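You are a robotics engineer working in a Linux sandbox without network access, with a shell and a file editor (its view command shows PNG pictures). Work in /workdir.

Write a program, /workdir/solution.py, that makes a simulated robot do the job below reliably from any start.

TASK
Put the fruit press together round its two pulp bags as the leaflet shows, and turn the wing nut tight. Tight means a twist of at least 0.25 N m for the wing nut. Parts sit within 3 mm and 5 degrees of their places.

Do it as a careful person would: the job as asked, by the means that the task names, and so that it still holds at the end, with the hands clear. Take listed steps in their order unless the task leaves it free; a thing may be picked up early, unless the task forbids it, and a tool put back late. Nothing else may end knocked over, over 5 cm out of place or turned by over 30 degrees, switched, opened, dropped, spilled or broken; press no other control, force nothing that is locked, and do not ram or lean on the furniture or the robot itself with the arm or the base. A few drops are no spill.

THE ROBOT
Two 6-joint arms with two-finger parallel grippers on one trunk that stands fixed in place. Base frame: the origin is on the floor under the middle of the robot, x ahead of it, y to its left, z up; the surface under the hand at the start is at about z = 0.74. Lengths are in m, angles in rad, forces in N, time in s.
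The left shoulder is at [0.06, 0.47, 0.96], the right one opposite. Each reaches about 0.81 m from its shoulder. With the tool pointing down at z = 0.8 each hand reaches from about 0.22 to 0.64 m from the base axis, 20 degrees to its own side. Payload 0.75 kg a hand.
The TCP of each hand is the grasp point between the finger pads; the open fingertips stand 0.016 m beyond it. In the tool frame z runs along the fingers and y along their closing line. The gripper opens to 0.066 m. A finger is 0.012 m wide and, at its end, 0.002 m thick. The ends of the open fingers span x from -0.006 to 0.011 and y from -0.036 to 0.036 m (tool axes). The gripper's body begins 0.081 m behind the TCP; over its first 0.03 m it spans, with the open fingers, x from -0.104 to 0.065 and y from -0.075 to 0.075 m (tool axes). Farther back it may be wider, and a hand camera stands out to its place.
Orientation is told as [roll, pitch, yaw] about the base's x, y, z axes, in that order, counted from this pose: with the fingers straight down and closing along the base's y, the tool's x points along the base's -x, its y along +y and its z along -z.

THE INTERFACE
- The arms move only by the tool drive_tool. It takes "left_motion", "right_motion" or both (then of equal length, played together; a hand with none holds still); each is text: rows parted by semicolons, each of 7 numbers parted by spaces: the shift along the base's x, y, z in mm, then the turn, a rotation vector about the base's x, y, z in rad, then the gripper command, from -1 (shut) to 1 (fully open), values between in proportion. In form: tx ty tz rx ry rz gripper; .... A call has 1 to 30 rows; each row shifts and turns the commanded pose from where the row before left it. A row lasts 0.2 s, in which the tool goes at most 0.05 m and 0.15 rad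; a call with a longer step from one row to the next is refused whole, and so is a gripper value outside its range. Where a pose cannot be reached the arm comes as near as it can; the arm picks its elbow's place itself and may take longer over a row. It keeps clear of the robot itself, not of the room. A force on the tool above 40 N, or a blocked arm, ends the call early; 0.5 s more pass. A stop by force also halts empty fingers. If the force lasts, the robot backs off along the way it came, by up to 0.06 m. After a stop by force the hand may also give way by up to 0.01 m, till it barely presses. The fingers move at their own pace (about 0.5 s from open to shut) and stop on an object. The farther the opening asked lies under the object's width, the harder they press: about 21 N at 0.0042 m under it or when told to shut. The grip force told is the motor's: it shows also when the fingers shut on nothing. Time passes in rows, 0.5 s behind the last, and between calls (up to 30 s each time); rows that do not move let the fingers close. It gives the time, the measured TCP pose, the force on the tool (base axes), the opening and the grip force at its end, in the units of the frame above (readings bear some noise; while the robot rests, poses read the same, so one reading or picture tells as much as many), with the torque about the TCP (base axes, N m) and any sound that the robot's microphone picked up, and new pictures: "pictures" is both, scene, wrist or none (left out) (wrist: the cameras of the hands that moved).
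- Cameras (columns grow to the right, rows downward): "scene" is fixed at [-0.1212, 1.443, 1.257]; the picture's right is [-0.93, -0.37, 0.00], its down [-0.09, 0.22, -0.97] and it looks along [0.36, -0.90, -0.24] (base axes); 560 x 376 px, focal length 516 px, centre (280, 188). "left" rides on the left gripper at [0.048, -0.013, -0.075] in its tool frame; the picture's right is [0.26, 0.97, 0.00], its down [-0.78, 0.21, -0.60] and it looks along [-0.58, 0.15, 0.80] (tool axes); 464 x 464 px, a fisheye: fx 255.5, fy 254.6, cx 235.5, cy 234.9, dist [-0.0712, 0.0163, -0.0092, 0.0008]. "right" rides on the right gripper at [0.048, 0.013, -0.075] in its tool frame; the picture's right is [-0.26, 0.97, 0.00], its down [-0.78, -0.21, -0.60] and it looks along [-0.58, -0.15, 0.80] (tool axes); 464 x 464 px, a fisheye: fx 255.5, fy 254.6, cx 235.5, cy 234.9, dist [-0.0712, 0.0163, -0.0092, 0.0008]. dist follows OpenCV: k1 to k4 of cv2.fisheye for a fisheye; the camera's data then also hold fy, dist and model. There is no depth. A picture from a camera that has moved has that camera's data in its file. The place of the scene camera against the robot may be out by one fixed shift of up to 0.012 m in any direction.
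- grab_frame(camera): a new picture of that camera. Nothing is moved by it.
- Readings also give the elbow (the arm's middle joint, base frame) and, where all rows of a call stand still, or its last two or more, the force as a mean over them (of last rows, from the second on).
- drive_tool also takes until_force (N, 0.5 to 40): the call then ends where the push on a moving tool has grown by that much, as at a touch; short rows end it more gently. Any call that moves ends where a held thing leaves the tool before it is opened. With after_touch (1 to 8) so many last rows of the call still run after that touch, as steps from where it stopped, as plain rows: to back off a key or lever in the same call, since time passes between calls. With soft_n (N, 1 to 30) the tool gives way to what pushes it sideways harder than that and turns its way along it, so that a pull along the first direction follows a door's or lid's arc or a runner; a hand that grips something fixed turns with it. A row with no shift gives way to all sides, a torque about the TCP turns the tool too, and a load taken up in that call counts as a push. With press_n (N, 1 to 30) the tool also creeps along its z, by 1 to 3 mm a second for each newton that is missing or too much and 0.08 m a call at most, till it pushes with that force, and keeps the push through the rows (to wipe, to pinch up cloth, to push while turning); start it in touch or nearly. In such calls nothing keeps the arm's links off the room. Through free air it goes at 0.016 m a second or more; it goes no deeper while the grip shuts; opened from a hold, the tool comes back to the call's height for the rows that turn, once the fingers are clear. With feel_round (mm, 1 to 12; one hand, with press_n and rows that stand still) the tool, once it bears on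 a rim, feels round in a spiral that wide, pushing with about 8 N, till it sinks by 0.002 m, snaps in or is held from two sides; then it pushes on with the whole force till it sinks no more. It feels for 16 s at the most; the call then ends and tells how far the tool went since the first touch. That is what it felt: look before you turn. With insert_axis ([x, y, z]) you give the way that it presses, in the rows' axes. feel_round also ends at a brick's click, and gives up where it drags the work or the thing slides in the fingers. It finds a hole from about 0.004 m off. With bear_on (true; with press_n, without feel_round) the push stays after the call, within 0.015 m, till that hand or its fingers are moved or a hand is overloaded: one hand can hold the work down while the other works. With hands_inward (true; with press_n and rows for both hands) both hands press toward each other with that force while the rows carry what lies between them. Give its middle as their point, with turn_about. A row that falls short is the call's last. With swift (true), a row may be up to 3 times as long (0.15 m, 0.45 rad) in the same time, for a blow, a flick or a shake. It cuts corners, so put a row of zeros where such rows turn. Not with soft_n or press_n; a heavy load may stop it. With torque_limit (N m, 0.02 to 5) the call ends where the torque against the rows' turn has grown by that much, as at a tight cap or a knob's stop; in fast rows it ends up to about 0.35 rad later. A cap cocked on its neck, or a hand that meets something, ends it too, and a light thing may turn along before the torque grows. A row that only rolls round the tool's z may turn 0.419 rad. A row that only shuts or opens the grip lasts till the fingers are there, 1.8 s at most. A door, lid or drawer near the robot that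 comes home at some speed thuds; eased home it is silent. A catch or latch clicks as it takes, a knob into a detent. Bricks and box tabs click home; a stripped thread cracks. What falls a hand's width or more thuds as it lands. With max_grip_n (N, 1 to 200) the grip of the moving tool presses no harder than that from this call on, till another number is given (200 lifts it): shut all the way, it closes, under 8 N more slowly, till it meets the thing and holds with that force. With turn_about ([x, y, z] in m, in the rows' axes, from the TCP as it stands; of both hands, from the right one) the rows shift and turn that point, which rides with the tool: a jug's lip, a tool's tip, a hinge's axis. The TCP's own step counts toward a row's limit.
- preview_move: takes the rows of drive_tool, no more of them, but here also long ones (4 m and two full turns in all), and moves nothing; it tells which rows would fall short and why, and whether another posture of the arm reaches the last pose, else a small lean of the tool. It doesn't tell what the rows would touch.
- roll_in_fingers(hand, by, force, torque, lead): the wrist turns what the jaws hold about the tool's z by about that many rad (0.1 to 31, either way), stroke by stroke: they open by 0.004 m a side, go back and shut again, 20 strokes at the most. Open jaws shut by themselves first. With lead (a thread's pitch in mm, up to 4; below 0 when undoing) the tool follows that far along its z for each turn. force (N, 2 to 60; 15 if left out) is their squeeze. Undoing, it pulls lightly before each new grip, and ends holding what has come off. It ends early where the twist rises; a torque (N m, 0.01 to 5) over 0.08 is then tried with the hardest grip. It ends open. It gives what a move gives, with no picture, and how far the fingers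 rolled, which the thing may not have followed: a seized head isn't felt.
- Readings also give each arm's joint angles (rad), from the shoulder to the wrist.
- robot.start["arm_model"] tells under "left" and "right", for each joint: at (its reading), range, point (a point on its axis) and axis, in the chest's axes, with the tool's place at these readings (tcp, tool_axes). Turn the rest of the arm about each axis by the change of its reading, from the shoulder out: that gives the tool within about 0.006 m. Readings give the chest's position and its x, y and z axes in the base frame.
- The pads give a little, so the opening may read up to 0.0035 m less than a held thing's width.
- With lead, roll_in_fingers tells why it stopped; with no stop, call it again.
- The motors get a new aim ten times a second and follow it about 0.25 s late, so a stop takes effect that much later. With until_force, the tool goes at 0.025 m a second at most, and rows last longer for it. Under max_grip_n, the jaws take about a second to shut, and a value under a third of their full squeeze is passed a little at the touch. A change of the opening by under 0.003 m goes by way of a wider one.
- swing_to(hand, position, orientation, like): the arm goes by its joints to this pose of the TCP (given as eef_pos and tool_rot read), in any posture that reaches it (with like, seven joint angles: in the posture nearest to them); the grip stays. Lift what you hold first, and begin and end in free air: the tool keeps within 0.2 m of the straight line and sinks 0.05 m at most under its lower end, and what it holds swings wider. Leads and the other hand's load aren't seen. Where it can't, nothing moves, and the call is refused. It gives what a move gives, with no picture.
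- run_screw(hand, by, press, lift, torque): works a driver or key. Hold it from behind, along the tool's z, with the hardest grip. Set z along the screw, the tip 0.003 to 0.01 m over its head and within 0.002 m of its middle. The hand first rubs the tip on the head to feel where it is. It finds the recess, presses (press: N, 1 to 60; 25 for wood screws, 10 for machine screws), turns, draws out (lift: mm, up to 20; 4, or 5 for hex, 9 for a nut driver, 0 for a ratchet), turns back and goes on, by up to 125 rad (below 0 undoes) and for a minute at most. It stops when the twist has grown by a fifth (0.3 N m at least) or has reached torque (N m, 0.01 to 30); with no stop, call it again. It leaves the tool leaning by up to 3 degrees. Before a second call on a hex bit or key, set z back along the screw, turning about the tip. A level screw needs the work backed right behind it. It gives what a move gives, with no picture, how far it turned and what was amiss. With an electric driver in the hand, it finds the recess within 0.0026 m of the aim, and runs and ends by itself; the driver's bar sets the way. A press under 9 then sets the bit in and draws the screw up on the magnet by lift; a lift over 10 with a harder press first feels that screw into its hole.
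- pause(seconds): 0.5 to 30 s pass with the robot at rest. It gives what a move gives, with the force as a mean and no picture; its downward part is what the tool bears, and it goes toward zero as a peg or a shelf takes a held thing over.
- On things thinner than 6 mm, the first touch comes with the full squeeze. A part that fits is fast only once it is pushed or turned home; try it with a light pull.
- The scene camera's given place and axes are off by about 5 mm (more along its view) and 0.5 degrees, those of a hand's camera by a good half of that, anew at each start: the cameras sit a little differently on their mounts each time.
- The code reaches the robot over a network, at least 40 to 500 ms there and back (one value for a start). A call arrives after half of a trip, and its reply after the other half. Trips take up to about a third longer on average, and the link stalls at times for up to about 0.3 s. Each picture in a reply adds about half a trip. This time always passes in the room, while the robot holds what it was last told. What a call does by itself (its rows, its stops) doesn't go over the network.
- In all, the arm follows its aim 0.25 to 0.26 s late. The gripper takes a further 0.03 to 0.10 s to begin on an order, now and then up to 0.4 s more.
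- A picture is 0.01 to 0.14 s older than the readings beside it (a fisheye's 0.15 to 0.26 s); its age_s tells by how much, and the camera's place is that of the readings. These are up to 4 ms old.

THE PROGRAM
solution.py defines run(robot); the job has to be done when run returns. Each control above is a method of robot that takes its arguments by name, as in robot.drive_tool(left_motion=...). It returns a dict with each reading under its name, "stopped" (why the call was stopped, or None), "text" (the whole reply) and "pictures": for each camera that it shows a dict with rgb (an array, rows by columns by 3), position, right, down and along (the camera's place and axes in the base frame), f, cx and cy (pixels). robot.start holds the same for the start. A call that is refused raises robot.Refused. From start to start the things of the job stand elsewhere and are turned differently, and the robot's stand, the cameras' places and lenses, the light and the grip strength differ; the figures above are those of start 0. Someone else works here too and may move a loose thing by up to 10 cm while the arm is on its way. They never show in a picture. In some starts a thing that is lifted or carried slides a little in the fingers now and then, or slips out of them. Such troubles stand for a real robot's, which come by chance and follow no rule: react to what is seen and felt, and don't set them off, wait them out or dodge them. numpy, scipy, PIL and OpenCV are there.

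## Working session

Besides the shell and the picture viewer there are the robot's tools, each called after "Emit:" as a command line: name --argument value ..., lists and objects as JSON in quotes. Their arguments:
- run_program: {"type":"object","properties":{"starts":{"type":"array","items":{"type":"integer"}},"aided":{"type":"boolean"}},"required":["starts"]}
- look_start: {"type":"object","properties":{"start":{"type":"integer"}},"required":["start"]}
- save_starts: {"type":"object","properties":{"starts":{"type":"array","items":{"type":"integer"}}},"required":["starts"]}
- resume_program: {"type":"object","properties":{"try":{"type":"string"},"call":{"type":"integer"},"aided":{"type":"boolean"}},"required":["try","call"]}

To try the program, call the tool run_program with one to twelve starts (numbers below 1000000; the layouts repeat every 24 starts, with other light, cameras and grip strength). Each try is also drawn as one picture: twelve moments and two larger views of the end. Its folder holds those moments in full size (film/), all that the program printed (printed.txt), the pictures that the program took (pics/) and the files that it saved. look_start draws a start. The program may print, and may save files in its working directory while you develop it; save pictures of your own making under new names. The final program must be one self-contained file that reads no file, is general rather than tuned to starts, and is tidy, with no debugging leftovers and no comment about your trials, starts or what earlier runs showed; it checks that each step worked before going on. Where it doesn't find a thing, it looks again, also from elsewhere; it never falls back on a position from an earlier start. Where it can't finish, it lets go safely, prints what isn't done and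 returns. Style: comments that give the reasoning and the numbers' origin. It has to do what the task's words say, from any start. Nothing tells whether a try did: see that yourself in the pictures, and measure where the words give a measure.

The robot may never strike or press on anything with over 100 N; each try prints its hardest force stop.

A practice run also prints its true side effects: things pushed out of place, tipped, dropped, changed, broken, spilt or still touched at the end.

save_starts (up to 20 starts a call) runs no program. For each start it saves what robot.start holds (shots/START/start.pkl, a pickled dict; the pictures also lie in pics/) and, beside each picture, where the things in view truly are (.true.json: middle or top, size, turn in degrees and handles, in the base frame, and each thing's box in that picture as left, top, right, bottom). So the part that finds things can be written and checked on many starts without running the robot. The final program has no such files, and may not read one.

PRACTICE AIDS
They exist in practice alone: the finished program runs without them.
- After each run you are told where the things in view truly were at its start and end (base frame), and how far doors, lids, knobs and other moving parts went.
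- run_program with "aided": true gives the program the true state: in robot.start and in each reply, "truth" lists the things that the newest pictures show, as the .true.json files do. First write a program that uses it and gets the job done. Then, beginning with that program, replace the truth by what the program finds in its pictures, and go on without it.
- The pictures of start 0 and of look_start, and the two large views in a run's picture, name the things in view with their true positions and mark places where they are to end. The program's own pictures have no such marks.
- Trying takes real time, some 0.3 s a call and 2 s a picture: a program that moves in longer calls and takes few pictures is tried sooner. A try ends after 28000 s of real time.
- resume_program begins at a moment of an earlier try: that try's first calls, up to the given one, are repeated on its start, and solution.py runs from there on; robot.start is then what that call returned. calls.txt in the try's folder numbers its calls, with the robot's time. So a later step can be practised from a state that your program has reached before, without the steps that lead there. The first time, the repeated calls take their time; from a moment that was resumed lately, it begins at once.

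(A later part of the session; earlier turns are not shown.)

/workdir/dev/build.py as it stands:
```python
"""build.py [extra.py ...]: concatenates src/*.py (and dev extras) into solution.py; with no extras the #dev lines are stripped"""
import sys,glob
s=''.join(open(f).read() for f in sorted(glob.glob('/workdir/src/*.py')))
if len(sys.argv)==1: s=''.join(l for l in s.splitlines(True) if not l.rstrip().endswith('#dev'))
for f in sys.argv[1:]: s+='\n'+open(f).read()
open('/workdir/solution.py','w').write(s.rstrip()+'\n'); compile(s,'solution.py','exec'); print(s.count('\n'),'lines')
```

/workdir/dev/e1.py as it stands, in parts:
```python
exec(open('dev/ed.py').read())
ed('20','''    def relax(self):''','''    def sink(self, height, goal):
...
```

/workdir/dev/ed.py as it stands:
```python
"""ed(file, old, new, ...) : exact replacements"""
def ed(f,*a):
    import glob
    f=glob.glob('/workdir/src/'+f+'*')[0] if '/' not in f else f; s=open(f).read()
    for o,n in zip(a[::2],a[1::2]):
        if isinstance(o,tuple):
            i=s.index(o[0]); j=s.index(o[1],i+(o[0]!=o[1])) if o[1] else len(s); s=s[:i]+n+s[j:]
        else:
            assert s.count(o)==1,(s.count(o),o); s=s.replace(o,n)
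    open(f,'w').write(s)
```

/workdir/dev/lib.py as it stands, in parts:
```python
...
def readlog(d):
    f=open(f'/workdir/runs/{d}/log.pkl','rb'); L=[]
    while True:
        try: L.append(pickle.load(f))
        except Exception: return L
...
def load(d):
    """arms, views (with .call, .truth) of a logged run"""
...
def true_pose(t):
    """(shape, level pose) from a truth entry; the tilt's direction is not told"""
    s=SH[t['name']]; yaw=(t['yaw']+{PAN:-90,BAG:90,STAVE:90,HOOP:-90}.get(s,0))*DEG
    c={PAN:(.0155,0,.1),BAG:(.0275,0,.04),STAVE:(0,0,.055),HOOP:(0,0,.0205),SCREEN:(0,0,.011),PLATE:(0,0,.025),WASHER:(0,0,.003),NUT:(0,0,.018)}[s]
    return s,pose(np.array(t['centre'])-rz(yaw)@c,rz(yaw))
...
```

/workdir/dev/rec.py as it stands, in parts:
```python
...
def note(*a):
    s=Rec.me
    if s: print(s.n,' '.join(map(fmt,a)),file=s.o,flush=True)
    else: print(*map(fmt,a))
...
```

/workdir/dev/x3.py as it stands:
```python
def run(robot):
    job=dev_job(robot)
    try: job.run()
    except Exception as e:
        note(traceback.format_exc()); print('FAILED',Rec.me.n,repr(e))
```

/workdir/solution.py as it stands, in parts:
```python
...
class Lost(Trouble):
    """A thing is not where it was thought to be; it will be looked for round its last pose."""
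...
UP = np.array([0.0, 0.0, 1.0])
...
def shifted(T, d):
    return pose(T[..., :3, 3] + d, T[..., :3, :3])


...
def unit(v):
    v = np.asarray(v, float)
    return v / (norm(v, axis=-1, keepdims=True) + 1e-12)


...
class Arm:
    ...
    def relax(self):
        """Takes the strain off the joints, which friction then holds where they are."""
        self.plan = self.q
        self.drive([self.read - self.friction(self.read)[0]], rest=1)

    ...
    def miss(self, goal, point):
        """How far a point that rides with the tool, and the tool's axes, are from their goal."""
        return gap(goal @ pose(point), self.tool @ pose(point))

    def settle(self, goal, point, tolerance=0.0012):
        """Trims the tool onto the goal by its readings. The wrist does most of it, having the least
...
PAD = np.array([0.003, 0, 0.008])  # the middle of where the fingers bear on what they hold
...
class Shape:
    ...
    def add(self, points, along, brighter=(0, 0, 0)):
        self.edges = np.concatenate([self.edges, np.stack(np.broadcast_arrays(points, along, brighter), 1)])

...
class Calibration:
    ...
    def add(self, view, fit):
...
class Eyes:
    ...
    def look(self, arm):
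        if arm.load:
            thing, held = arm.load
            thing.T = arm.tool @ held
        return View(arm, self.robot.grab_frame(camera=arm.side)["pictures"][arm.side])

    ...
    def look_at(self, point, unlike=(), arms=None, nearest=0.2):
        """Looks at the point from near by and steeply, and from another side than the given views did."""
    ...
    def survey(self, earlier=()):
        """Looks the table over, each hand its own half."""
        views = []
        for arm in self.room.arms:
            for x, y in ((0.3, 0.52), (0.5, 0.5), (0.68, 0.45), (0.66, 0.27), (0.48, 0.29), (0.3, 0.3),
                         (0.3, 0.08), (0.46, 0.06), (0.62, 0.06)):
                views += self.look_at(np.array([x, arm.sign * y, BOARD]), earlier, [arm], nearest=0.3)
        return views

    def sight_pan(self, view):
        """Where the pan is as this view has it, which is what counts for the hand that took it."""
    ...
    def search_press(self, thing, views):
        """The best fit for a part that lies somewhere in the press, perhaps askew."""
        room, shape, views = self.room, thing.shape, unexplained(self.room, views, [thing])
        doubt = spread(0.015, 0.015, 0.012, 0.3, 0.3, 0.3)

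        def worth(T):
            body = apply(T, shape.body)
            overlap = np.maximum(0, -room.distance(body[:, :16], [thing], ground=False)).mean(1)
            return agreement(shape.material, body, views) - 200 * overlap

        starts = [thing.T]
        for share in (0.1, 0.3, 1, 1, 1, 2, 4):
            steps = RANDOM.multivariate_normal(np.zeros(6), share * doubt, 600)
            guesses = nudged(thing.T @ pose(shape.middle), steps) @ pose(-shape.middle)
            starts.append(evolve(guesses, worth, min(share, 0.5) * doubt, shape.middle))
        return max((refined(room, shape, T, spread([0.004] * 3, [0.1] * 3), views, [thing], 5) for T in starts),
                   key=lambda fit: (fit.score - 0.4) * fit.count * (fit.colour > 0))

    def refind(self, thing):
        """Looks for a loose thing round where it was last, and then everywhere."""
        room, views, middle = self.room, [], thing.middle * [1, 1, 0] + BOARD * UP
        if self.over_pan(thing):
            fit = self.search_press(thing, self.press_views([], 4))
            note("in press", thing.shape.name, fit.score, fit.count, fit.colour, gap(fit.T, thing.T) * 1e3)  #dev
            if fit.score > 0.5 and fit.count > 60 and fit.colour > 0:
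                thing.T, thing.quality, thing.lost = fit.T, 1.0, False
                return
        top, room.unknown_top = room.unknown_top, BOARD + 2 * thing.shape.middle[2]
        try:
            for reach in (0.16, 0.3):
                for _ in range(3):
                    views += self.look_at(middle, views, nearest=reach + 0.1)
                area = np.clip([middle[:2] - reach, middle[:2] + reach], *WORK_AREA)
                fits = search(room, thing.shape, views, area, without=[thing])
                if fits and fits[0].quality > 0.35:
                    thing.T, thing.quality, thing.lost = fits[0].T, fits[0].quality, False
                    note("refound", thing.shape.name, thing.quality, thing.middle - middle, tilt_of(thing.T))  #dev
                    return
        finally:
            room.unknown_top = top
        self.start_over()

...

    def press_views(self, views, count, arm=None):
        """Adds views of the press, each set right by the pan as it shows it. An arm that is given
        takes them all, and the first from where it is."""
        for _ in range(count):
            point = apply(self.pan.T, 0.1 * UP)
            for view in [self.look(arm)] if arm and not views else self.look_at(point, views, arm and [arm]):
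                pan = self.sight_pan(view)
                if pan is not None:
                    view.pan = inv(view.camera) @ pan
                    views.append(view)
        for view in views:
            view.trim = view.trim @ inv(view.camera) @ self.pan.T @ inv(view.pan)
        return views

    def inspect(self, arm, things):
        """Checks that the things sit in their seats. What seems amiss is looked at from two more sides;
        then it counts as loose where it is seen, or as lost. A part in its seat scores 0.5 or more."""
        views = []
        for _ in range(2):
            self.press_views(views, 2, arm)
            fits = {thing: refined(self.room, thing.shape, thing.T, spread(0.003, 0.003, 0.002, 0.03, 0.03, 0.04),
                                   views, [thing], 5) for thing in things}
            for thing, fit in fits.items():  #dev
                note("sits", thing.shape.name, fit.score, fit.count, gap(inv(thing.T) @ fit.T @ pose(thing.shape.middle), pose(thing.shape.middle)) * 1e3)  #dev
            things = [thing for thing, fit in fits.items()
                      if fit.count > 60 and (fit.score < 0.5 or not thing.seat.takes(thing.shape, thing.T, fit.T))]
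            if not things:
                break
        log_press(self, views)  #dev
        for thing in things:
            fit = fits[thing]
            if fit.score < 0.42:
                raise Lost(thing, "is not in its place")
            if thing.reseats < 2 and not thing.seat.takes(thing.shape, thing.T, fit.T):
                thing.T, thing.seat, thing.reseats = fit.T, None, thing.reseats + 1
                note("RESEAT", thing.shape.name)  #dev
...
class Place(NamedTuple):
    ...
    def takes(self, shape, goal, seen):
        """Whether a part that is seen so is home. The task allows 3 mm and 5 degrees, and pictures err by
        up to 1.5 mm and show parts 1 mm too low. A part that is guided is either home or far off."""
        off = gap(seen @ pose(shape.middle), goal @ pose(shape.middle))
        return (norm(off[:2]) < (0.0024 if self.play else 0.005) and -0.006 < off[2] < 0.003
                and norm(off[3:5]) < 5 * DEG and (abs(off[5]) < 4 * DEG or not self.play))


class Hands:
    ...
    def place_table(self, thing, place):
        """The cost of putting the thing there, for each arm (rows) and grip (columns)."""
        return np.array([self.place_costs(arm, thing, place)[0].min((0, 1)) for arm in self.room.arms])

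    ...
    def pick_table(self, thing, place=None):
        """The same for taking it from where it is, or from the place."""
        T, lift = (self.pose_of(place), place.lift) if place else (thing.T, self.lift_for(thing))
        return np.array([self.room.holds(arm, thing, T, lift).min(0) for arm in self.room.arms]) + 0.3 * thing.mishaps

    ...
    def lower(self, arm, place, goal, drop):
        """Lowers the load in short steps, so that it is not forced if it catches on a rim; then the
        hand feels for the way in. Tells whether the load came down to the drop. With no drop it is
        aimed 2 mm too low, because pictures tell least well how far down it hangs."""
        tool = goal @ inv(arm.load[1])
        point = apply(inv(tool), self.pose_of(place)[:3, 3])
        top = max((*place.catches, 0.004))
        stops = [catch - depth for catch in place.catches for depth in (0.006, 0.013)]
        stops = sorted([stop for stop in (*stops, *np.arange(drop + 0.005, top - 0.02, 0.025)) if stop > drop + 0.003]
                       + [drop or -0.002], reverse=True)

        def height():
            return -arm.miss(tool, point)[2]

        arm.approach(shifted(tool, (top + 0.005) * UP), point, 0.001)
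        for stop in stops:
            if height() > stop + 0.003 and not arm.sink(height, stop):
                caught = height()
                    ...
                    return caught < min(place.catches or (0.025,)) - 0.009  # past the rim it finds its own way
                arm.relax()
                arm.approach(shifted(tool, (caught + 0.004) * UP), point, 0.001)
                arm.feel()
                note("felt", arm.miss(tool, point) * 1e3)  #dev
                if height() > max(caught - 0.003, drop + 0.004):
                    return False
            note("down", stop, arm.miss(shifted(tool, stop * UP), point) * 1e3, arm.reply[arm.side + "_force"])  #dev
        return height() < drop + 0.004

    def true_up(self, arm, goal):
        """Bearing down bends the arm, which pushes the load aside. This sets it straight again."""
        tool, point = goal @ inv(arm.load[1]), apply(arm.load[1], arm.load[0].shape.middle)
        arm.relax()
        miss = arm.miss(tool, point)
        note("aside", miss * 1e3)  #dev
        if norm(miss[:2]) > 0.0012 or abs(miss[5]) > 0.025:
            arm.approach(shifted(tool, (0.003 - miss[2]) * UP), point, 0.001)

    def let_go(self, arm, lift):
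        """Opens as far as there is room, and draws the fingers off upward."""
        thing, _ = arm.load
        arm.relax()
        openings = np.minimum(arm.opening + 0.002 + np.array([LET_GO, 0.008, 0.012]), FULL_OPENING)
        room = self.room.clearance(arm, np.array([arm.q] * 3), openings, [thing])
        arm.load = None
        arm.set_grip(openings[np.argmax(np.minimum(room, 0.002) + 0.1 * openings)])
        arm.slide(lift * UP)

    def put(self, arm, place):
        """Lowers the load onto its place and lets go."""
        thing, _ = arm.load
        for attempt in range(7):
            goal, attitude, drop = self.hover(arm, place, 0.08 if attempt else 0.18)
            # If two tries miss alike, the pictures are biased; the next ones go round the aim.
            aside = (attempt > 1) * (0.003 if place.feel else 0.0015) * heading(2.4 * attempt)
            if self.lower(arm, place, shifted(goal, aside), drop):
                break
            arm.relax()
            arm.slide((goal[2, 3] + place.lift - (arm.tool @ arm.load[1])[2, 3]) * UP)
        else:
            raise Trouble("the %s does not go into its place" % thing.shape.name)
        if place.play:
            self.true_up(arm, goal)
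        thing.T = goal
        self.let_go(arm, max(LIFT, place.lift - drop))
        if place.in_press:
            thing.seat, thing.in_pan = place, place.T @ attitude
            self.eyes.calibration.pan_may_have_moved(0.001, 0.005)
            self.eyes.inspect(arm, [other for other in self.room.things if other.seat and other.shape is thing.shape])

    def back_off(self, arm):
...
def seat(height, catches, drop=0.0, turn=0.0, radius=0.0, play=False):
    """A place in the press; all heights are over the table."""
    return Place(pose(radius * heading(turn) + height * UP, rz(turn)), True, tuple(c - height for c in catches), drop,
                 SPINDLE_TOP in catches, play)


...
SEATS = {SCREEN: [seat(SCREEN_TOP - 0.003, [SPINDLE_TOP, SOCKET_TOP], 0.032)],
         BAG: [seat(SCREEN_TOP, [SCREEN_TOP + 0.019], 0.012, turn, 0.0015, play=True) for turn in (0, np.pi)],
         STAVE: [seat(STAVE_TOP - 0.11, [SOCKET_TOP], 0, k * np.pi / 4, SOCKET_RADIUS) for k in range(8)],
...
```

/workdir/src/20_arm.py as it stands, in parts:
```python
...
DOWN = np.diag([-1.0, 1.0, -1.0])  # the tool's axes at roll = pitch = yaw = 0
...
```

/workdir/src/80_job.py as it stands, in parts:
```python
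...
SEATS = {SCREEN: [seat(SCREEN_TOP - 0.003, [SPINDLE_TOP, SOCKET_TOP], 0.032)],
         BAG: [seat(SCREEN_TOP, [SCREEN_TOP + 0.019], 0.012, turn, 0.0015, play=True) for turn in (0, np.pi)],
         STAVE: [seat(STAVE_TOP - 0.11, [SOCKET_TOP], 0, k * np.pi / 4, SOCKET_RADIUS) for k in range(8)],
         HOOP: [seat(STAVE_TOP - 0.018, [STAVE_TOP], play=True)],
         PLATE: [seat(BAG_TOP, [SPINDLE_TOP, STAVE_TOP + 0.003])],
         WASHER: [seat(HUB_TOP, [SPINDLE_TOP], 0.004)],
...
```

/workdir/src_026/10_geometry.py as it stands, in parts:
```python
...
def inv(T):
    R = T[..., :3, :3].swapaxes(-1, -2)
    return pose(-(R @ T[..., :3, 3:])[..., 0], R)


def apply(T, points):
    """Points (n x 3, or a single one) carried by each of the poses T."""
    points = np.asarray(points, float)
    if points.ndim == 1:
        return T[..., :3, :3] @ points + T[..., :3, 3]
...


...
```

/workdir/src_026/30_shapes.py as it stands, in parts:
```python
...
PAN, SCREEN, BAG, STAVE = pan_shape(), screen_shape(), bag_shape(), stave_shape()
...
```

```bash
cd /workdir; ls shots/15 shots/15/pics 2>/dev/null | head -20; python - <<'EOF'
import json,glob
f=glob.glob('/workdir/shots/15/pics/*scene*.true.json')[0]
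d=json.load(open(f))
print(type(d), d.keys() if isinstance(d,dict) else len(d))
for t in (d if isinstance(d,list) else d.get('things',[])):
    if 'stave' not in t['name']: print(t)
EOF
ls runs/026_start249; ls start0 start0/pics
```

```text
shots/15:
pics
start.pkl

shots/15/pics:
000_left.json
000_left.png
000_left.true.json
000_right.json
000_right.png
000_right.true.json
000_scene.json
000_scene.png
000_scene.true.json
<class 'dict'> dict_keys(['time_s', 'things'])
{'name': 'press pan', 'centre': [0.525, 0.017, 0.84], 'size': [0.21, 0.241, 0.2], 'yaw': 83.0, 'tilt': 0, 'foot_top_z': [0.74, 0.94], 'box': [256, 100, 357, 204]}
{'name': 'drain screen', 'centre': [0.411, -0.225, 0.761], 'size': [0.105, 0.105, 0.022], 'yaw': 83.0, 'tilt': 0, 'foot_top_z': [0.75, 0.772], 'box': [363, 151, 405, 168]}
{'name': 'pulp bag', 'centre': [0.479, 0.528, 0.765], 'size': [0.103, 0.049, 0.08], 'yaw': 165.0, 'tilt': 90, 'foot_top_z': [0.74, 0.789], 'box': [119, 285, 212, 363]}
{'name': 'pulp bag', 'centre': [0.526, 0.237, 0.79], 'size': [0.103, 0.049, 0.08], 'yaw': -91.0, 'tilt': 0, 'foot_top_z': [0.75, 0.83], 'box': [231, 180, 273, 240]}
{'name': 'basket hoop', 'centre': [0.574, -0.277, 0.77], 'size': [0.146, 0.146, 0.041], 'yaw': -97.0, 'tilt': 0, 'foot_top_z': [0.75, 0.791], 'box': [302, 126, 360, 155]}
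{'name': 'pressing plate', 'centre': [0.372, -0.363, 0.775], 'size': [0.109, 0.109, 0.05], 'yaw': 52.0, 'tilt': 0, 'foot_top_z': [0.75, 0.8], 'box': [392, 128, 435, 155]}
{'name': 'thrust washer', 'centre': [0.325, 0.419, 0.743], 'size': [0.042, 0.042, 0.006], 'yaw': 16.0, 'tilt': 0, 'foot_top_z': [0.74, 0.746], 'box': [292, 306, 323, 329]}
{'name': 'wing nut', 'centre': [0.394, 0.315, 0.768], 'size': [0.089, 0.032, 0.036], 'yaw': 29.0, 'tilt': 0, 'foot_top_z': [0.75, 0.786], 'box': [267, 244, 324, 270]}
calls.txt
film
film.png
log.pkl
notes.txt
pics
press.pkl
printed.txt
shots.pkl
solution.py
state_0.pkl
state_103.pkl
state_116.pkl
state_121.pkl
state_156.pkl
state_191.pkl
state_220.pkl
state_254.pkl
state_292.pkl
state_328.pkl
state_376.pkl
state_412.pkl
state_447.pkl
state_481.pkl
state_517.pkl
state_550.pkl
state_585.pkl
state_620.pkl
state_647.pkl
state_667.pkl
state_686.pkl
state_706.pkl
state_726.pkl
state_749.pkl
state_769.pkl
state_789.pkl
state_809.pkl
state_828.pkl
state_848.pkl
state_85.pkl
state_868.pkl
state_888.pkl
state_908.pkl
start0:
pics

start0/pics:
000_left.json
000_left.png
000_right.json
000_right.png
000_scene.json
000_scene.png
```

View /workdir/start0/pics/000_scene.png

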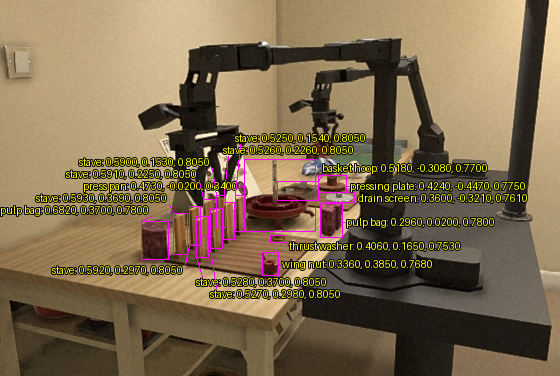

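```bash
cd /workdir; cat > dev/t10.py <<'EOF'
exec(open('/workdir/dev/lib.py').read())
for d in sys.argv[1:]:
    L=readlog(d); N=[l.split() for l in open(f'/workdir/runs/{d}/notes.txt') if l[0].isdigit()]; first=int(N[0][0]) if N[0][1]=='resumed' else 0
    for i,w in enumerate(N):
        if w[1]=='put' and 'bag' in w and 'True' in w:
            side=w[4]; n=int(w[0]); nx=next((v for v in N[i+1:] if v[1] in('check','put','TROUBLE')),None)
            if not nx or nx[1]!='check': continue
            P=None; out=[]; last=None
            for k in range(n,int(nx[0])+1):
                r=L[k-first][2]; tr=r.get('truth') or []
                p=[t for t in tr if t['name']=='press pan']
                if p: P=true_pose(p[0])[1]
            tool=None
            for k in range(n+2,int(nx[0])+1):
                r=L[k-first][2]; b=[t for t in r.get('truth') or [] if t['name']=='pulp bag' and norm((np.array(t['centre'])-P[:3,3])[:2])<.04]
                if L[k-first][0]=='grab_frame' and k<n+6 or not b: continue
                if tool is None:
                    t=max(b,key=lambda t:t['centre'][2]); G=min((P@s.T for s in SEATS[BAG]),key=lambda G:norm(apply(G,[.026,0,.04])-t['centre'])); tool=1
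                t=min(b,key=lambda t:norm(apply(G,[.026,0,.04])-t['centre'])); e=(apply(inv(G),np.array(t['centre']))-[.026,0,.04])*1e3
                if e[2]>28: continue
                o=[u for u in b if u is not t]; eo=(apply(inv(G),np.array(o[0]['centre']))-[-.029,0,.04])*1e3 if o else np.zeros(3)
                s='%d,%d,%d t%d%s'%(*np.round(e),t['tilt'],'*' if r.get(side+'_opening',0)>.048 else '')
                if tool==1:
                    R=Rotation.from_euler('xyz',r[side+'_tool_rot']).as_matrix()@DOWN; tool='tool y %.0f lean %s'%(1e3*apply(inv(G),np.array(r[side+'_eef_pos']))[1],(G[:3,:3].T@R[:,2]).round(1))
                if s!=last: out.append(s); last=s
            print(d[-3:],n,side[0],'drop',w[-1],tool,'|',' > '.join(out),'| other',eo[:2].round(1))
EOF
python dev/t10.py 026_start24{0,3,4,5,6,8,9} 026_start250
```

```text
240 270 l drop 0 tool y 28 lean [-0.1 -0.3 -0.9] | 3,0,28 t2 > 3,2,19 t2 > 2,0,24 t1 > 1,-1,24 t1 > 0,0,14 t1 > 1,-1,11 t1 > 0,-2,9 t1 > 1,-2,0 t0 > 2,-3,0 t0 > 2,-1,1 t1 > 2,0,1 t1 > 1,0,1 t1 > 1,0,1 t2 > 0,-1,1 t1 > 1,1,1 t2 > 0,1,0 t0* > 0,1,0 t0 > 0,1,0 t0* > 0,1,0 t0 > 0,1,0 t0* > 0,1,0 t0 | other [0. 0.]
240 308 l drop 0.012 tool y -32 lean [ 0.1  0.3 -0.9] | -2,-4,28 t2 > -3,-2,24 t1 > -2,1,25 t0 > -1,1,25 t0 > 0,-1,12 t0 > 0,-3,11 t1 > -2,0,15 t1 > 0,-1,10 t1 > -2,1,12 t1 > -1,1,13 t1 > -2,-2,12 t1 > -1,-2,0 t0* > -1,-2,0 t0 > -1,-2,0 t0* > -1,-2,0 t0 > -1,-2,0 t0* > -1,-2,0 t0 | other [-2.4  1.3]
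243 209 l drop 0 tool y -16 lean [ 0.   0.4 -0.9] | 0,2,26 t1 > 0,0,26 t1 > -2,1,14 t1 > -2,1,7 t1 > -1,2,0 t1 > -1,3,0 t1 > 0,-1,1 t1 > 0,0,1 t1 > -2,0,1 t1 > -2,-1,0 t0* > -2,-1,0 t0 > -2,-1,0 t0* > -2,-1,0 t0 > -2,-1,0 t0* > -2,-1,0 t0 | other [0. 0.]
243 242 l drop 0 tool y 20 lean [-0.  -0.4 -0.9] | -53,1,0 t0 > 1,-1,25 t1 > 1,-1,13 t1 > 1,-3,10 t1 > 1,-3,9 t0 > 2,-3,5 t1 > 3,-2,4 t1 > 1,1,4 t2 > 0,0,5 t2 > 0,-1,8 t2 > 0,0,6 t2 > -1,1,0 t0* > -1,1,0 t0 > -1,1,0 t0* > -1,1,0 t0 > -1,1,0 t0* > -1,1,0 t0 | other [-0.2  0.3]
244 140 l drop 0 tool y 26 lean [-0.  -0.6 -0.8] | -2,1,27 t2 > 1,-1,26 t2 > 1,0,23 t2 > 0,0,22 t2 > 1,0,24 t2 > 2,-1,15 t1 > 1,-1,6 t2 > 2,-2,1 t1 > 2,-2,0 t1 > 1,0,1 t1 > 0,0,1 t1 > -1,0,1 t1 > 1,-1,2 t1 > 0,-1,1 t1 > -1,0,0 t0* > -1,0,0 t0 > -1,0,0 t0* > -1,0,0 t0 > -1,0,0 t0* > -1,0,0 t0 | other [0. 0.]
244 176 l drop 0.012 tool y 112 lean [-0.  -0.5 -0.9] | -1,0,0 t0 > 0,0,0 t0 > 3,-2,0 t0* > 3,-2,0 t0 > 3,-2,0 t0* > 3,-2,0 t0 > 3,-2,0 t0* > 3,-2,0 t0 | other [2.8 1.6]
245 197 l drop 0 tool y 27 lean [-0.  -0.4 -0.9] | -1,0,18 t1 > -1,-1,25 t1 > 0,-2,25 t1 > 0,-1,25 t1 > -1,-1,16 t1 > -1,-1,14 t1 > -1,-1,6 t1 > 0,-3,0 t0 > 0,-4,0 t0 > -2,0,1 t1 > -1,0,4 t1 > 0,1,1 t1 > -1,3,0 t0* > -1,3,0 t0 > -1,3,0 t0* > -1,3,0 t0 > -1,3,0 t0* > -1,3,0 t0 | other [0. 0.]
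245 263 l drop 0.012 tool y -24 lean [ 0.   0.3 -0.9] | 2,0,24 t0 > 1,0,24 t0 > -1,2,25 t1 > -1,1,25 t0 > 0,0,24 t0 > 1,-2,10 t1 > 1,-2,9 t1 > -1,0,10 t0 > 0,-1,8 t1 > -1,-3,0 t0* > -1,-3,0 t0 > -1,-3,0 t0* > -1,-3,0 t0 > -1,-3,0 t0* > -1,-3,0 t0 | other [-2.2  0.9]
246 174 l drop 0 tool y -23 lean [ 0.   0.6 -0.8] | 0,-2,25 t1 > 0,1,21 t1 > 1,1,22 t1 > 0,1,23 t1 > 1,-1,11 t1 > 1,-2,5 t2 > -2,1,1 t1 > -2,2,0 t0 > -2,2,0 t1 > -1,1,0 t0 > 0,0,1 t1 > 2,-2,1 t1 > 0,-1,2 t1 > -1,0,2 t1 > -2,-1,1 t1 > -2,-1,0 t0* > -2,-1,0 t0 > -2,-1,0 t0* > -2,-1,0 t0 > -2,-1,0 t0* > -2,-1,0 t0 | other [0. 0.]
246 214 r drop 0.012 tool y 19 lean [ 0.  -0.5 -0.9] | -2,-1,0 t0 > -1,-1,0 t0 > 2,-3,0 t0* > 2,-3,0 t0 > 2,-3,0 t0* > 2,-3,0 t0 > 2,-3,0 t0* > 2,-3,0 t0 | other [0.6 1.6]
248 291 l drop 0 tool y 20 lean [ 0.  -0.4 -0.9] | -1,0,25 t1 > -1,-1,25 t1 > 0,-1,25 t1 > -1,-1,25 t1 > -1,1,11 t1 > -1,1,6 t1 > -1,-1,0 t1 > 0,-1,0 t1 > 0,-2,0 t1 > -1,0,1 t1 > 1,1,1 t1 > 0,1,0 t0* > 0,1,0 t0 > 0,1,0 t0* > 0,1,0 t0 > 0,1,0 t0* > 0,1,0 t0 | other [0. 0.]
248 326 l drop 0.008 tool y -17 lean [-0.   0.4 -0.9] | -2,2,26 t1 > 1,-1,23 t1 > -1,0,24 t1 > 0,0,15 t1 > -1,0,10 t1 > 0,0,10 t1 > 0,-1,9 t1 > 0,-1,0 t0* > 0,-1,0 t0 > 0,-1,0 t0* > 0,-1,0 t0 > 0,-1,0 t0* > 0,-1,0 t0 | other [-2.4  0.3]
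249 169 l drop 0 tool y -18 lean [-0.   0.4 -0.9] | -1,1,26 t1 > 0,1,12 t1 > 0,1,8 t0 > 0,3,0 t0 > 1,-1,1 t1 > -1,0,2 t1 > -1,-2,1 t1 > -1,-2,0 t0* > -1,-2,0 t0 > -1,-2,0 t0* > -1,-2,0 t0 > -1,-2,0 t0* > -1,-2,0 t0 | other [0. 0.]
249 201 l drop 0.008 tool y -33 lean [ 0.   0.2 -1. ] | -1,-2,0 t0 > -1,-3,0 t0 > 2,0,0 t0* > 2,0,0 t0 > 2,0,0 t0* > 2,0,0 t0 > 2,0,0 t0* > 2,0,0 t0 | other [ 0.5 -3.3]
250 194 l drop 0 tool y -16 lean [ 0.   0.4 -0.9] | 1,0,27 t1 > 0,0,20 t1 > -2,2,27 t1 > 0,-2,23 t1 > -1,0,25 t1 > 0,0,12 t1 > -1,1,12 t1 > -1,1,9 t1 > -1,2,0 t1 > -2,3,0 t0 > -2,1,0 t1 > -1,0,0 t1 > 0,0,4 t1 > -1,0,2 t1 > -1,-1,0 t0* > -1,-1,0 t0 > -1,-1,0 t0* > -1,-1,0 t0 > -1,-1,0 t0* > -1,-1,0 t0 | other [0. 0.]
250 231 l drop 0.012 tool y 19 lean [-0.  -0.5 -0.8] | -3,1,27 t2 > 0,0,19 t2 > 1,-1,26 t1 > -2,1,21 t2 > -1,-1,24 t1 > 0,-1,15 t1 > 1,-1,15 t1 > 1,0,12 t1 > -1,1,12 t1 > -1,-1,14 t1 > -1,1,12 t1 > -1,-1,15 t1 > 0,1,13 t1 > 0,2,0 t0* > 0,2,0 t0 > 0,2,0 t0* > 0,2,0 t0 > 0,2,0 t0* > 0,2,0 t0 | other [-2.  1.]
```

```bash
cd /workdir; cat > /tmp/e3.py <<'EOF'
exec(open('dev/ed.py').read())
ed('60','(fit.score - 0.4) * fit.count * (fit.colour > 0))','(fit.score - 0.4) * fit.count * (fit.colour > -0.15))',
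'if fit.score > 0.5 and fit.count > 60 and fit.colour > 0:','if fit.score > 0.5 and fit.count > 60 and fit.colour > -0.15:',
'''then it counts as loose where it is seen, or as lost. A part in its seat scores 0.5 or more."""''',
'''then it is lost, or it is told with the pose that it is seen in. A part in its seat scores 0.5 or more."""''',
('        for thing in things:\n            fit = fits[thing]',None),'''        for thing in things:
            if fits[thing].score < 0.42:
                raise Lost(thing, "is not in its place")
        return {thing: fits[thing].T for thing in things if not thing.seat.takes(thing.shape, thing.T, fits[thing].T)}
''')
ed('70',
'''                       + [drop or -0.002], reverse=True)''','''                       + [drop or (0.002 if place.play else -0.002)], reverse=True)''',
'''With no drop it is
        aimed 2 mm too low, because pictures tell least well how far down it hangs."""''','''With no drop it is
        aimed 2 mm too low, as pictures tell least well how far down it hangs; but one with play is kept
        2 mm too high, because bearing down bends the arm and pushes it aside."""''',
'        return height() < drop + 0.004\n','        return height() < max(drop, 0.001) + 0.004\n',
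('    def true_up(self','    def let_go'),'''    def true_up(self, arm, goal):
        """Trims a load with play once more. As it is let go it rocks back toward the hand by 0.7 mm."""
        tool, point = goal @ inv(arm.load[1]), apply(arm.load[1], arm.load[0].shape.middle)
        tool = shifted(tool, 0.0007 * unit(tool[:3, :3] @ (point - PAD) * [1, 1, 0]))
        note("aside", arm.miss(tool, point) * 1e3)  #dev
        arm.settle(shifted(tool, max(0.002, -arm.miss(tool, point)[2]) * UP), point, 0.0008)

''',
'''        thing, _ = arm.load
        arm.relax()
        openings''','''        thing, _ = arm.load
        openings''',
'''            self.true_up(arm, goal)
''','''            self.true_up(arm, goal)
        else:
            arm.relax()
''',
'''            self.eyes.inspect(arm, [other for other in self.room.things if other.seat and other.shape is thing.shape])
''','''            self.check(arm, [other for other in self.room.things if other.seat and other.shape is thing.shape])

    def check(self, arm, things):
        """A thing that sits badly counts as loose, so it is put in anew; twice at most, if it can be gripped."""
        for thing, seen in self.eyes.inspect(arm, things).items():
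            thing.T, thing.in_pan = seen, inv(self.eyes.pan.T) @ seen
            if thing.reseats < 2 and np.isfinite((self.pick_table(thing) + self.place_table(thing, thing.seat)).min()):
                thing.seat, thing.reseats = None, thing.reseats + 1
            note("RESEAT" if thing.seat is None else "OFF", thing.shape.name)  #dev
''')
ed('80','0.012, turn, 0.0015, play=True)','0.012, turn, 0.0018, play=True)')
EOF
python /tmp/e3.py; python dev/build.py dev/rec.py dev/x3.py; python -m pyflakes solution.py 2>/dev/null | head; cat dev/dry.py | head -50
```

```text
2275 lines
"""plans the whole job from the true places, with perfect hands: dry.py layouts..."""
exec(open('/workdir/dev/lib.py').read()); exec(open('/workdir/dev/fake.py').read())
VERB='-v' in sys.argv
if not VERB:
    def note(*a): pass
def checkpoint(*a): pass
def world(k):
    robot=Fake(k); job=Job(robot); room=job.room; TT=[t for t in truth_of(k)]; things=[]
    for t in TT:
        sh,T=true_pose(t)
        if t['tilt']>45: T[2,3]=.745
        things.append(Thing(sh,T,1))
    pan=[t for t in things if t.shape is PAN][0]; room.things=things; room.unknown_top=0; job.eyes.pan=pan; job.eyes.calibration=Calibration(room.arms,pan.T)
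    S=np.array([t.middle for t in things if t.shape is STAVE]); o=np.r_[S[:,0].min()-.525,S[:,1].min()-.152] if len(S)==8 else pan.T[:2,3]-(.5,-.03)
    C=(room.cells()-o).reshape(*MAP_SIZE,2); x,y=C[...,0],C[...,1]
    room.table=(x>.25)&(y<.55); room.board=((x>.29)&(x<.62)&(y>.11)&(y<.40))|((x>.29)&(x<.61)&(y<-.18)&(y>-.46))
    room.height=np.where(ndimage.binary_dilation(room.board),BOARD,TABLE); room.lowest=np.where(ndimage.binary_erosion(room.board,iterations=2),BOARD,TABLE); room.height[(x>.63)&(y<.13)&(y>-.3)]=.96
    room.table&=True
    E=job.eyes
    class V: pass
    def look(arm):
        if arm.load: arm.load[0].T=arm.tool@arm.load[1]
        v=V(); v.arm=arm; return v
    E.look=look; E.in_hand=lambda *a:True; E.sight_pan=lambda v:pan.T; E.refind_pan=lambda *a:None
    for a in room.arms: a.friction=lambda q:(np.zeros(6),np.zeros(6))
    return job,o,len(S)
class F: quality=1;score=1;colour=1;count=0
def fitted(room,shape,T,*a): f=F(); f.T=T; return f
def unexplained(room,v,*a): return v
_pick=Hands.pick
def pick(s,arm,thing,index):
    arm.robot.st[arm.side+'_opening']=thing.shape.grips[index].width; LOG.append('%s%s%d'%(thing.shape.name[-4:].strip(),arm.side[0].upper(),index)); _pick(s,arm,thing,index)
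Hands.pick=pick
_route=Room.route
def route(s,arm,goal):
    try: return _route(s,arm,goal)
    except NoWay: print('   stuck',[f.name for f in traceback.extract_stack()[-4:-2]],bool(arm.load),'|',culprit(s,arm,arm.plan),'|',culprit(s,arm,goal),'slack %.2f %.2f'%(arm.slack(arm.plan),arm.slack(goal))); raise
Room.route=route
for k in [int(a) for a in sys.argv[1:] if a[0]!='-']:
    LOG=[]; t=time.time(); job,o,n=world(k); p0=job.eyes.pan.T[:2,3].copy()
    try: job.run(); e='ok'
    except Exception as x:
        e=repr(x)
        if VERB or not isinstance(x,Trouble): traceback.print_exc()
    p=job.eyes.pan.T[:3,3]; print(k,o.round(2),n,'pan',p[:2].round(2),[round(float(norm((p-a.shoulder)[:2])),2) for a in job.room.arms],e,'%.0fs sim%.0f'%(time.time()-t,job.room.arms[0].robot.t),' '.join(LOG),flush=True)
```

```bash
cd /workdir; cat > /tmp/e4.py <<'EOF'
exec(open('dev/ed.py').read())
ed('60',('    def press_views(self','    def inspect'),'''    def press_views(self, views, count, arm=None):
        """Adds views of the press; an arm that is given takes them all, and the first from where it is.
        Returns those that show the pan, each set right by it."""
        for _ in range(count):
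            point = apply(self.pan.T, 0.1 * UP)
            for view in [self.look(arm)] if arm and not views else self.look_at(point, views, arm and [arm]):
                pan = self.sight_pan(view)
                view.pan = None if pan is None else inv(view.camera) @ pan
                views.append(view)
        views = [view for view in views if view.pan is not None]
        if not views:
            raise Lost(self.pan)
        for view in views:
            view.trim = view.trim @ inv(view.camera) @ self.pan.T @ inv(view.pan)
        return views

''',
'''        views = []
        for _ in range(2):
            self.press_views(views, 2, arm)
''','''        taken = []
        for _ in range(2):
            views = self.press_views(taken, 2, arm)
''')
EOF
python /tmp/e4.py; python dev/build.py dev/rec.py dev/x3.py
cat > dev/undefined.py <<'EOF'
"""names that are read but never bound, and functions never used"""
import ast,builtins,re
s=open('/workdir/solution.py').read(); t=ast.parse(s); bound=set(dir(builtins))
for n in ast.walk(t):
    if isinstance(n,(ast.FunctionDef,ast.ClassDef)): bound.add(n.name)
    if isinstance(n,ast.Name) and not isinstance(n.ctx,ast.Load): bound.add(n.id)
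    if isinstance(n,ast.arg): bound.add(n.arg)
    if isinstance(n,ast.alias): bound.add((n.asname or n.name).split('.')[0])
    if isinstance(n,ast.ExceptHandler) and n.name: bound.add(n.name)
print('undefined',{n.id for n in ast.walk(t) if isinstance(n,ast.Name) and n.id not in bound})
names={n.name for n in ast.walk(t) if isinstance(n,ast.FunctionDef)}|{n.id for n in ast.walk(t) if isinstance(n,ast.Name) and not isinstance(n.ctx,ast.Load)}|{n.attr for n in ast.walk(t) if isinstance(n,ast.Attribute) and not isinstance(n.ctx,ast.Load)}
print('unused',sorted(k for k in names if len(re.findall(r'\b%s\b'%k,s))<2))
EOF
python dev/undefined.py; sed -n '/def lower/,/def back_off/p' src/70_hands.py
```

```text
2277 lines
undefined set()
unused ['__add__', '__getattr__']
    def lower(self, arm, place, goal, drop):
        """Lowers the load in short steps, so that it is not forced if it catches on a rim; then the
        hand feels for the way in. Tells whether the load came down to the drop. With no drop it is
        aimed 2 mm too low, as pictures tell least well how far down it hangs; but one with play is kept
        2 mm too high, because bearing down bends the arm and pushes it aside."""
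        tool = goal @ inv(arm.load[1])
        point = apply(inv(tool), self.pose_of(place)[:3, 3])
        top = max((*place.catches, 0.004))
        stops = [catch - depth for catch in place.catches for depth in (0.006, 0.013)]
        stops = sorted([stop for stop in (*stops, *np.arange(drop + 0.005, top - 0.02, 0.025)) if stop > drop + 0.003]
                       + [drop or (0.002 if place.play else -0.002)], reverse=True)

        def height():
            return -arm.miss(tool, point)[2]

        arm.approach(shifted(tool, (top + 0.005) * UP), point, 0.001)
        for stop in stops:
            if height() > stop + 0.003 and not arm.sink(height, stop):
                caught = height()
                note("caught", stop, arm.miss(tool, point) * 1e3, arm.reply[arm.side + "_force"])  #dev
                if caught < max(place.drop + 0.002, min(0.004, top / 2)):
                    return True
                if not place.feel:
                    return caught < min(place.catches or (0.025,)) - 0.009  # past the rim it finds its own way
                arm.relax()
                arm.approach(shifted(tool, (caught + 0.004) * UP), point, 0.001)
                arm.feel()
                note("felt", arm.miss(tool, point) * 1e3)  #dev
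                if height() > max(caught - 0.003, drop + 0.004):
                    return False
            note("down", stop, arm.miss(shifted(tool, stop * UP), point) * 1e3, arm.reply[arm.side + "_force"])  #dev
        return height() < max(drop, 0.001) + 0.004

    def true_up(self, arm, goal):
        """Trims a load with play once more. As it is let go it rocks back toward the hand by 0.7 mm."""
        tool, point = goal @ inv(arm.load[1]), apply(arm.load[1], arm.load[0].shape.middle)
        tool = shifted(tool, 0.0007 * unit(tool[:3, :3] @ (point - PAD) * [1, 1, 0]))
        note("aside", arm.miss(tool, point) * 1e3)  #dev
        arm.settle(shifted(tool, max(0.002, -arm.miss(tool, point)[2]) * UP), point, 0.0008)

    def let_go(self, arm, lift):
        """Opens as far as there is room, and draws the fingers off upward."""
        thing, _ = arm.load
        openings = np.minimum(arm.opening + 0.002 + np.array([LET_GO, 0.008, 0.012]), FULL_OPENING)
        room = self.room.clearance(arm, np.array([arm.q] * 3), openings, [thing])
        arm.load = None
        arm.set_grip(openings[np.argmax(np.minimum(room, 0.002) + 0.1 * openings)])
        arm.slide(lift * UP)

    def put(self, arm, place):
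        """Lowers the load onto its place and lets go."""
        thing, _ = arm.load
        for attempt in range(7):
            goal, attitude, drop = self.hover(arm, place, 0.08 if attempt else 0.18)
            # If two tries miss alike, the pictures are biased; the next ones go round the aim.
            aside = (attempt > 1) * (0.003 if place.feel else 0.0015) * heading(2.4 * attempt)
            if self.lower(arm, place, shifted(goal, aside), drop):
                break
            arm.relax()
            arm.slide((goal[2, 3] + place.lift - (arm.tool @ arm.load[1])[2, 3]) * UP)
        else:
            raise Trouble("the %s does not go into its place" % thing.shape.name)
        if place.play:
            self.true_up(arm, goal)
        else:
            arm.relax()
        thing.T = goal
        self.let_go(arm, max(LIFT, place.lift - drop))
        if place.in_press:
            thing.seat, thing.in_pan = place, place.T @ attitude
            self.eyes.calibration.pan_may_have_moved(0.001, 0.005)
            self.check(arm, [other for other in self.room.things if other.seat and other.shape is thing.shape])

    def check(self, arm, things):
        """A thing that sits badly counts as loose, so it is put in anew; twice at most, if it can be gripped."""
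        for thing, seen in self.eyes.inspect(arm, things).items():
            thing.T, thing.in_pan = seen, inv(self.eyes.pan.T) @ seen
            if thing.reseats < 2 and np.isfinite((self.pick_table(thing) + self.place_table(thing, thing.seat)).min()):
                thing.seat, thing.reseats = None, thing.reseats + 1
            note("RESEAT" if thing.seat is None else "OFF", thing.shape.name)  #dev

    def back_off(self, arm):
```

```bash
cd /workdir; python dev/build.py dev/rec.py dev/x3.py; python dev/undefined.py; grep -n "dev cap" solution.py
```

```text
2277 lines
undefined set()
unused ['__add__', '__getattr__']
2207:            if time.time()-BORN>2700 or s.n>1900: raise SystemError('dev cap')
```

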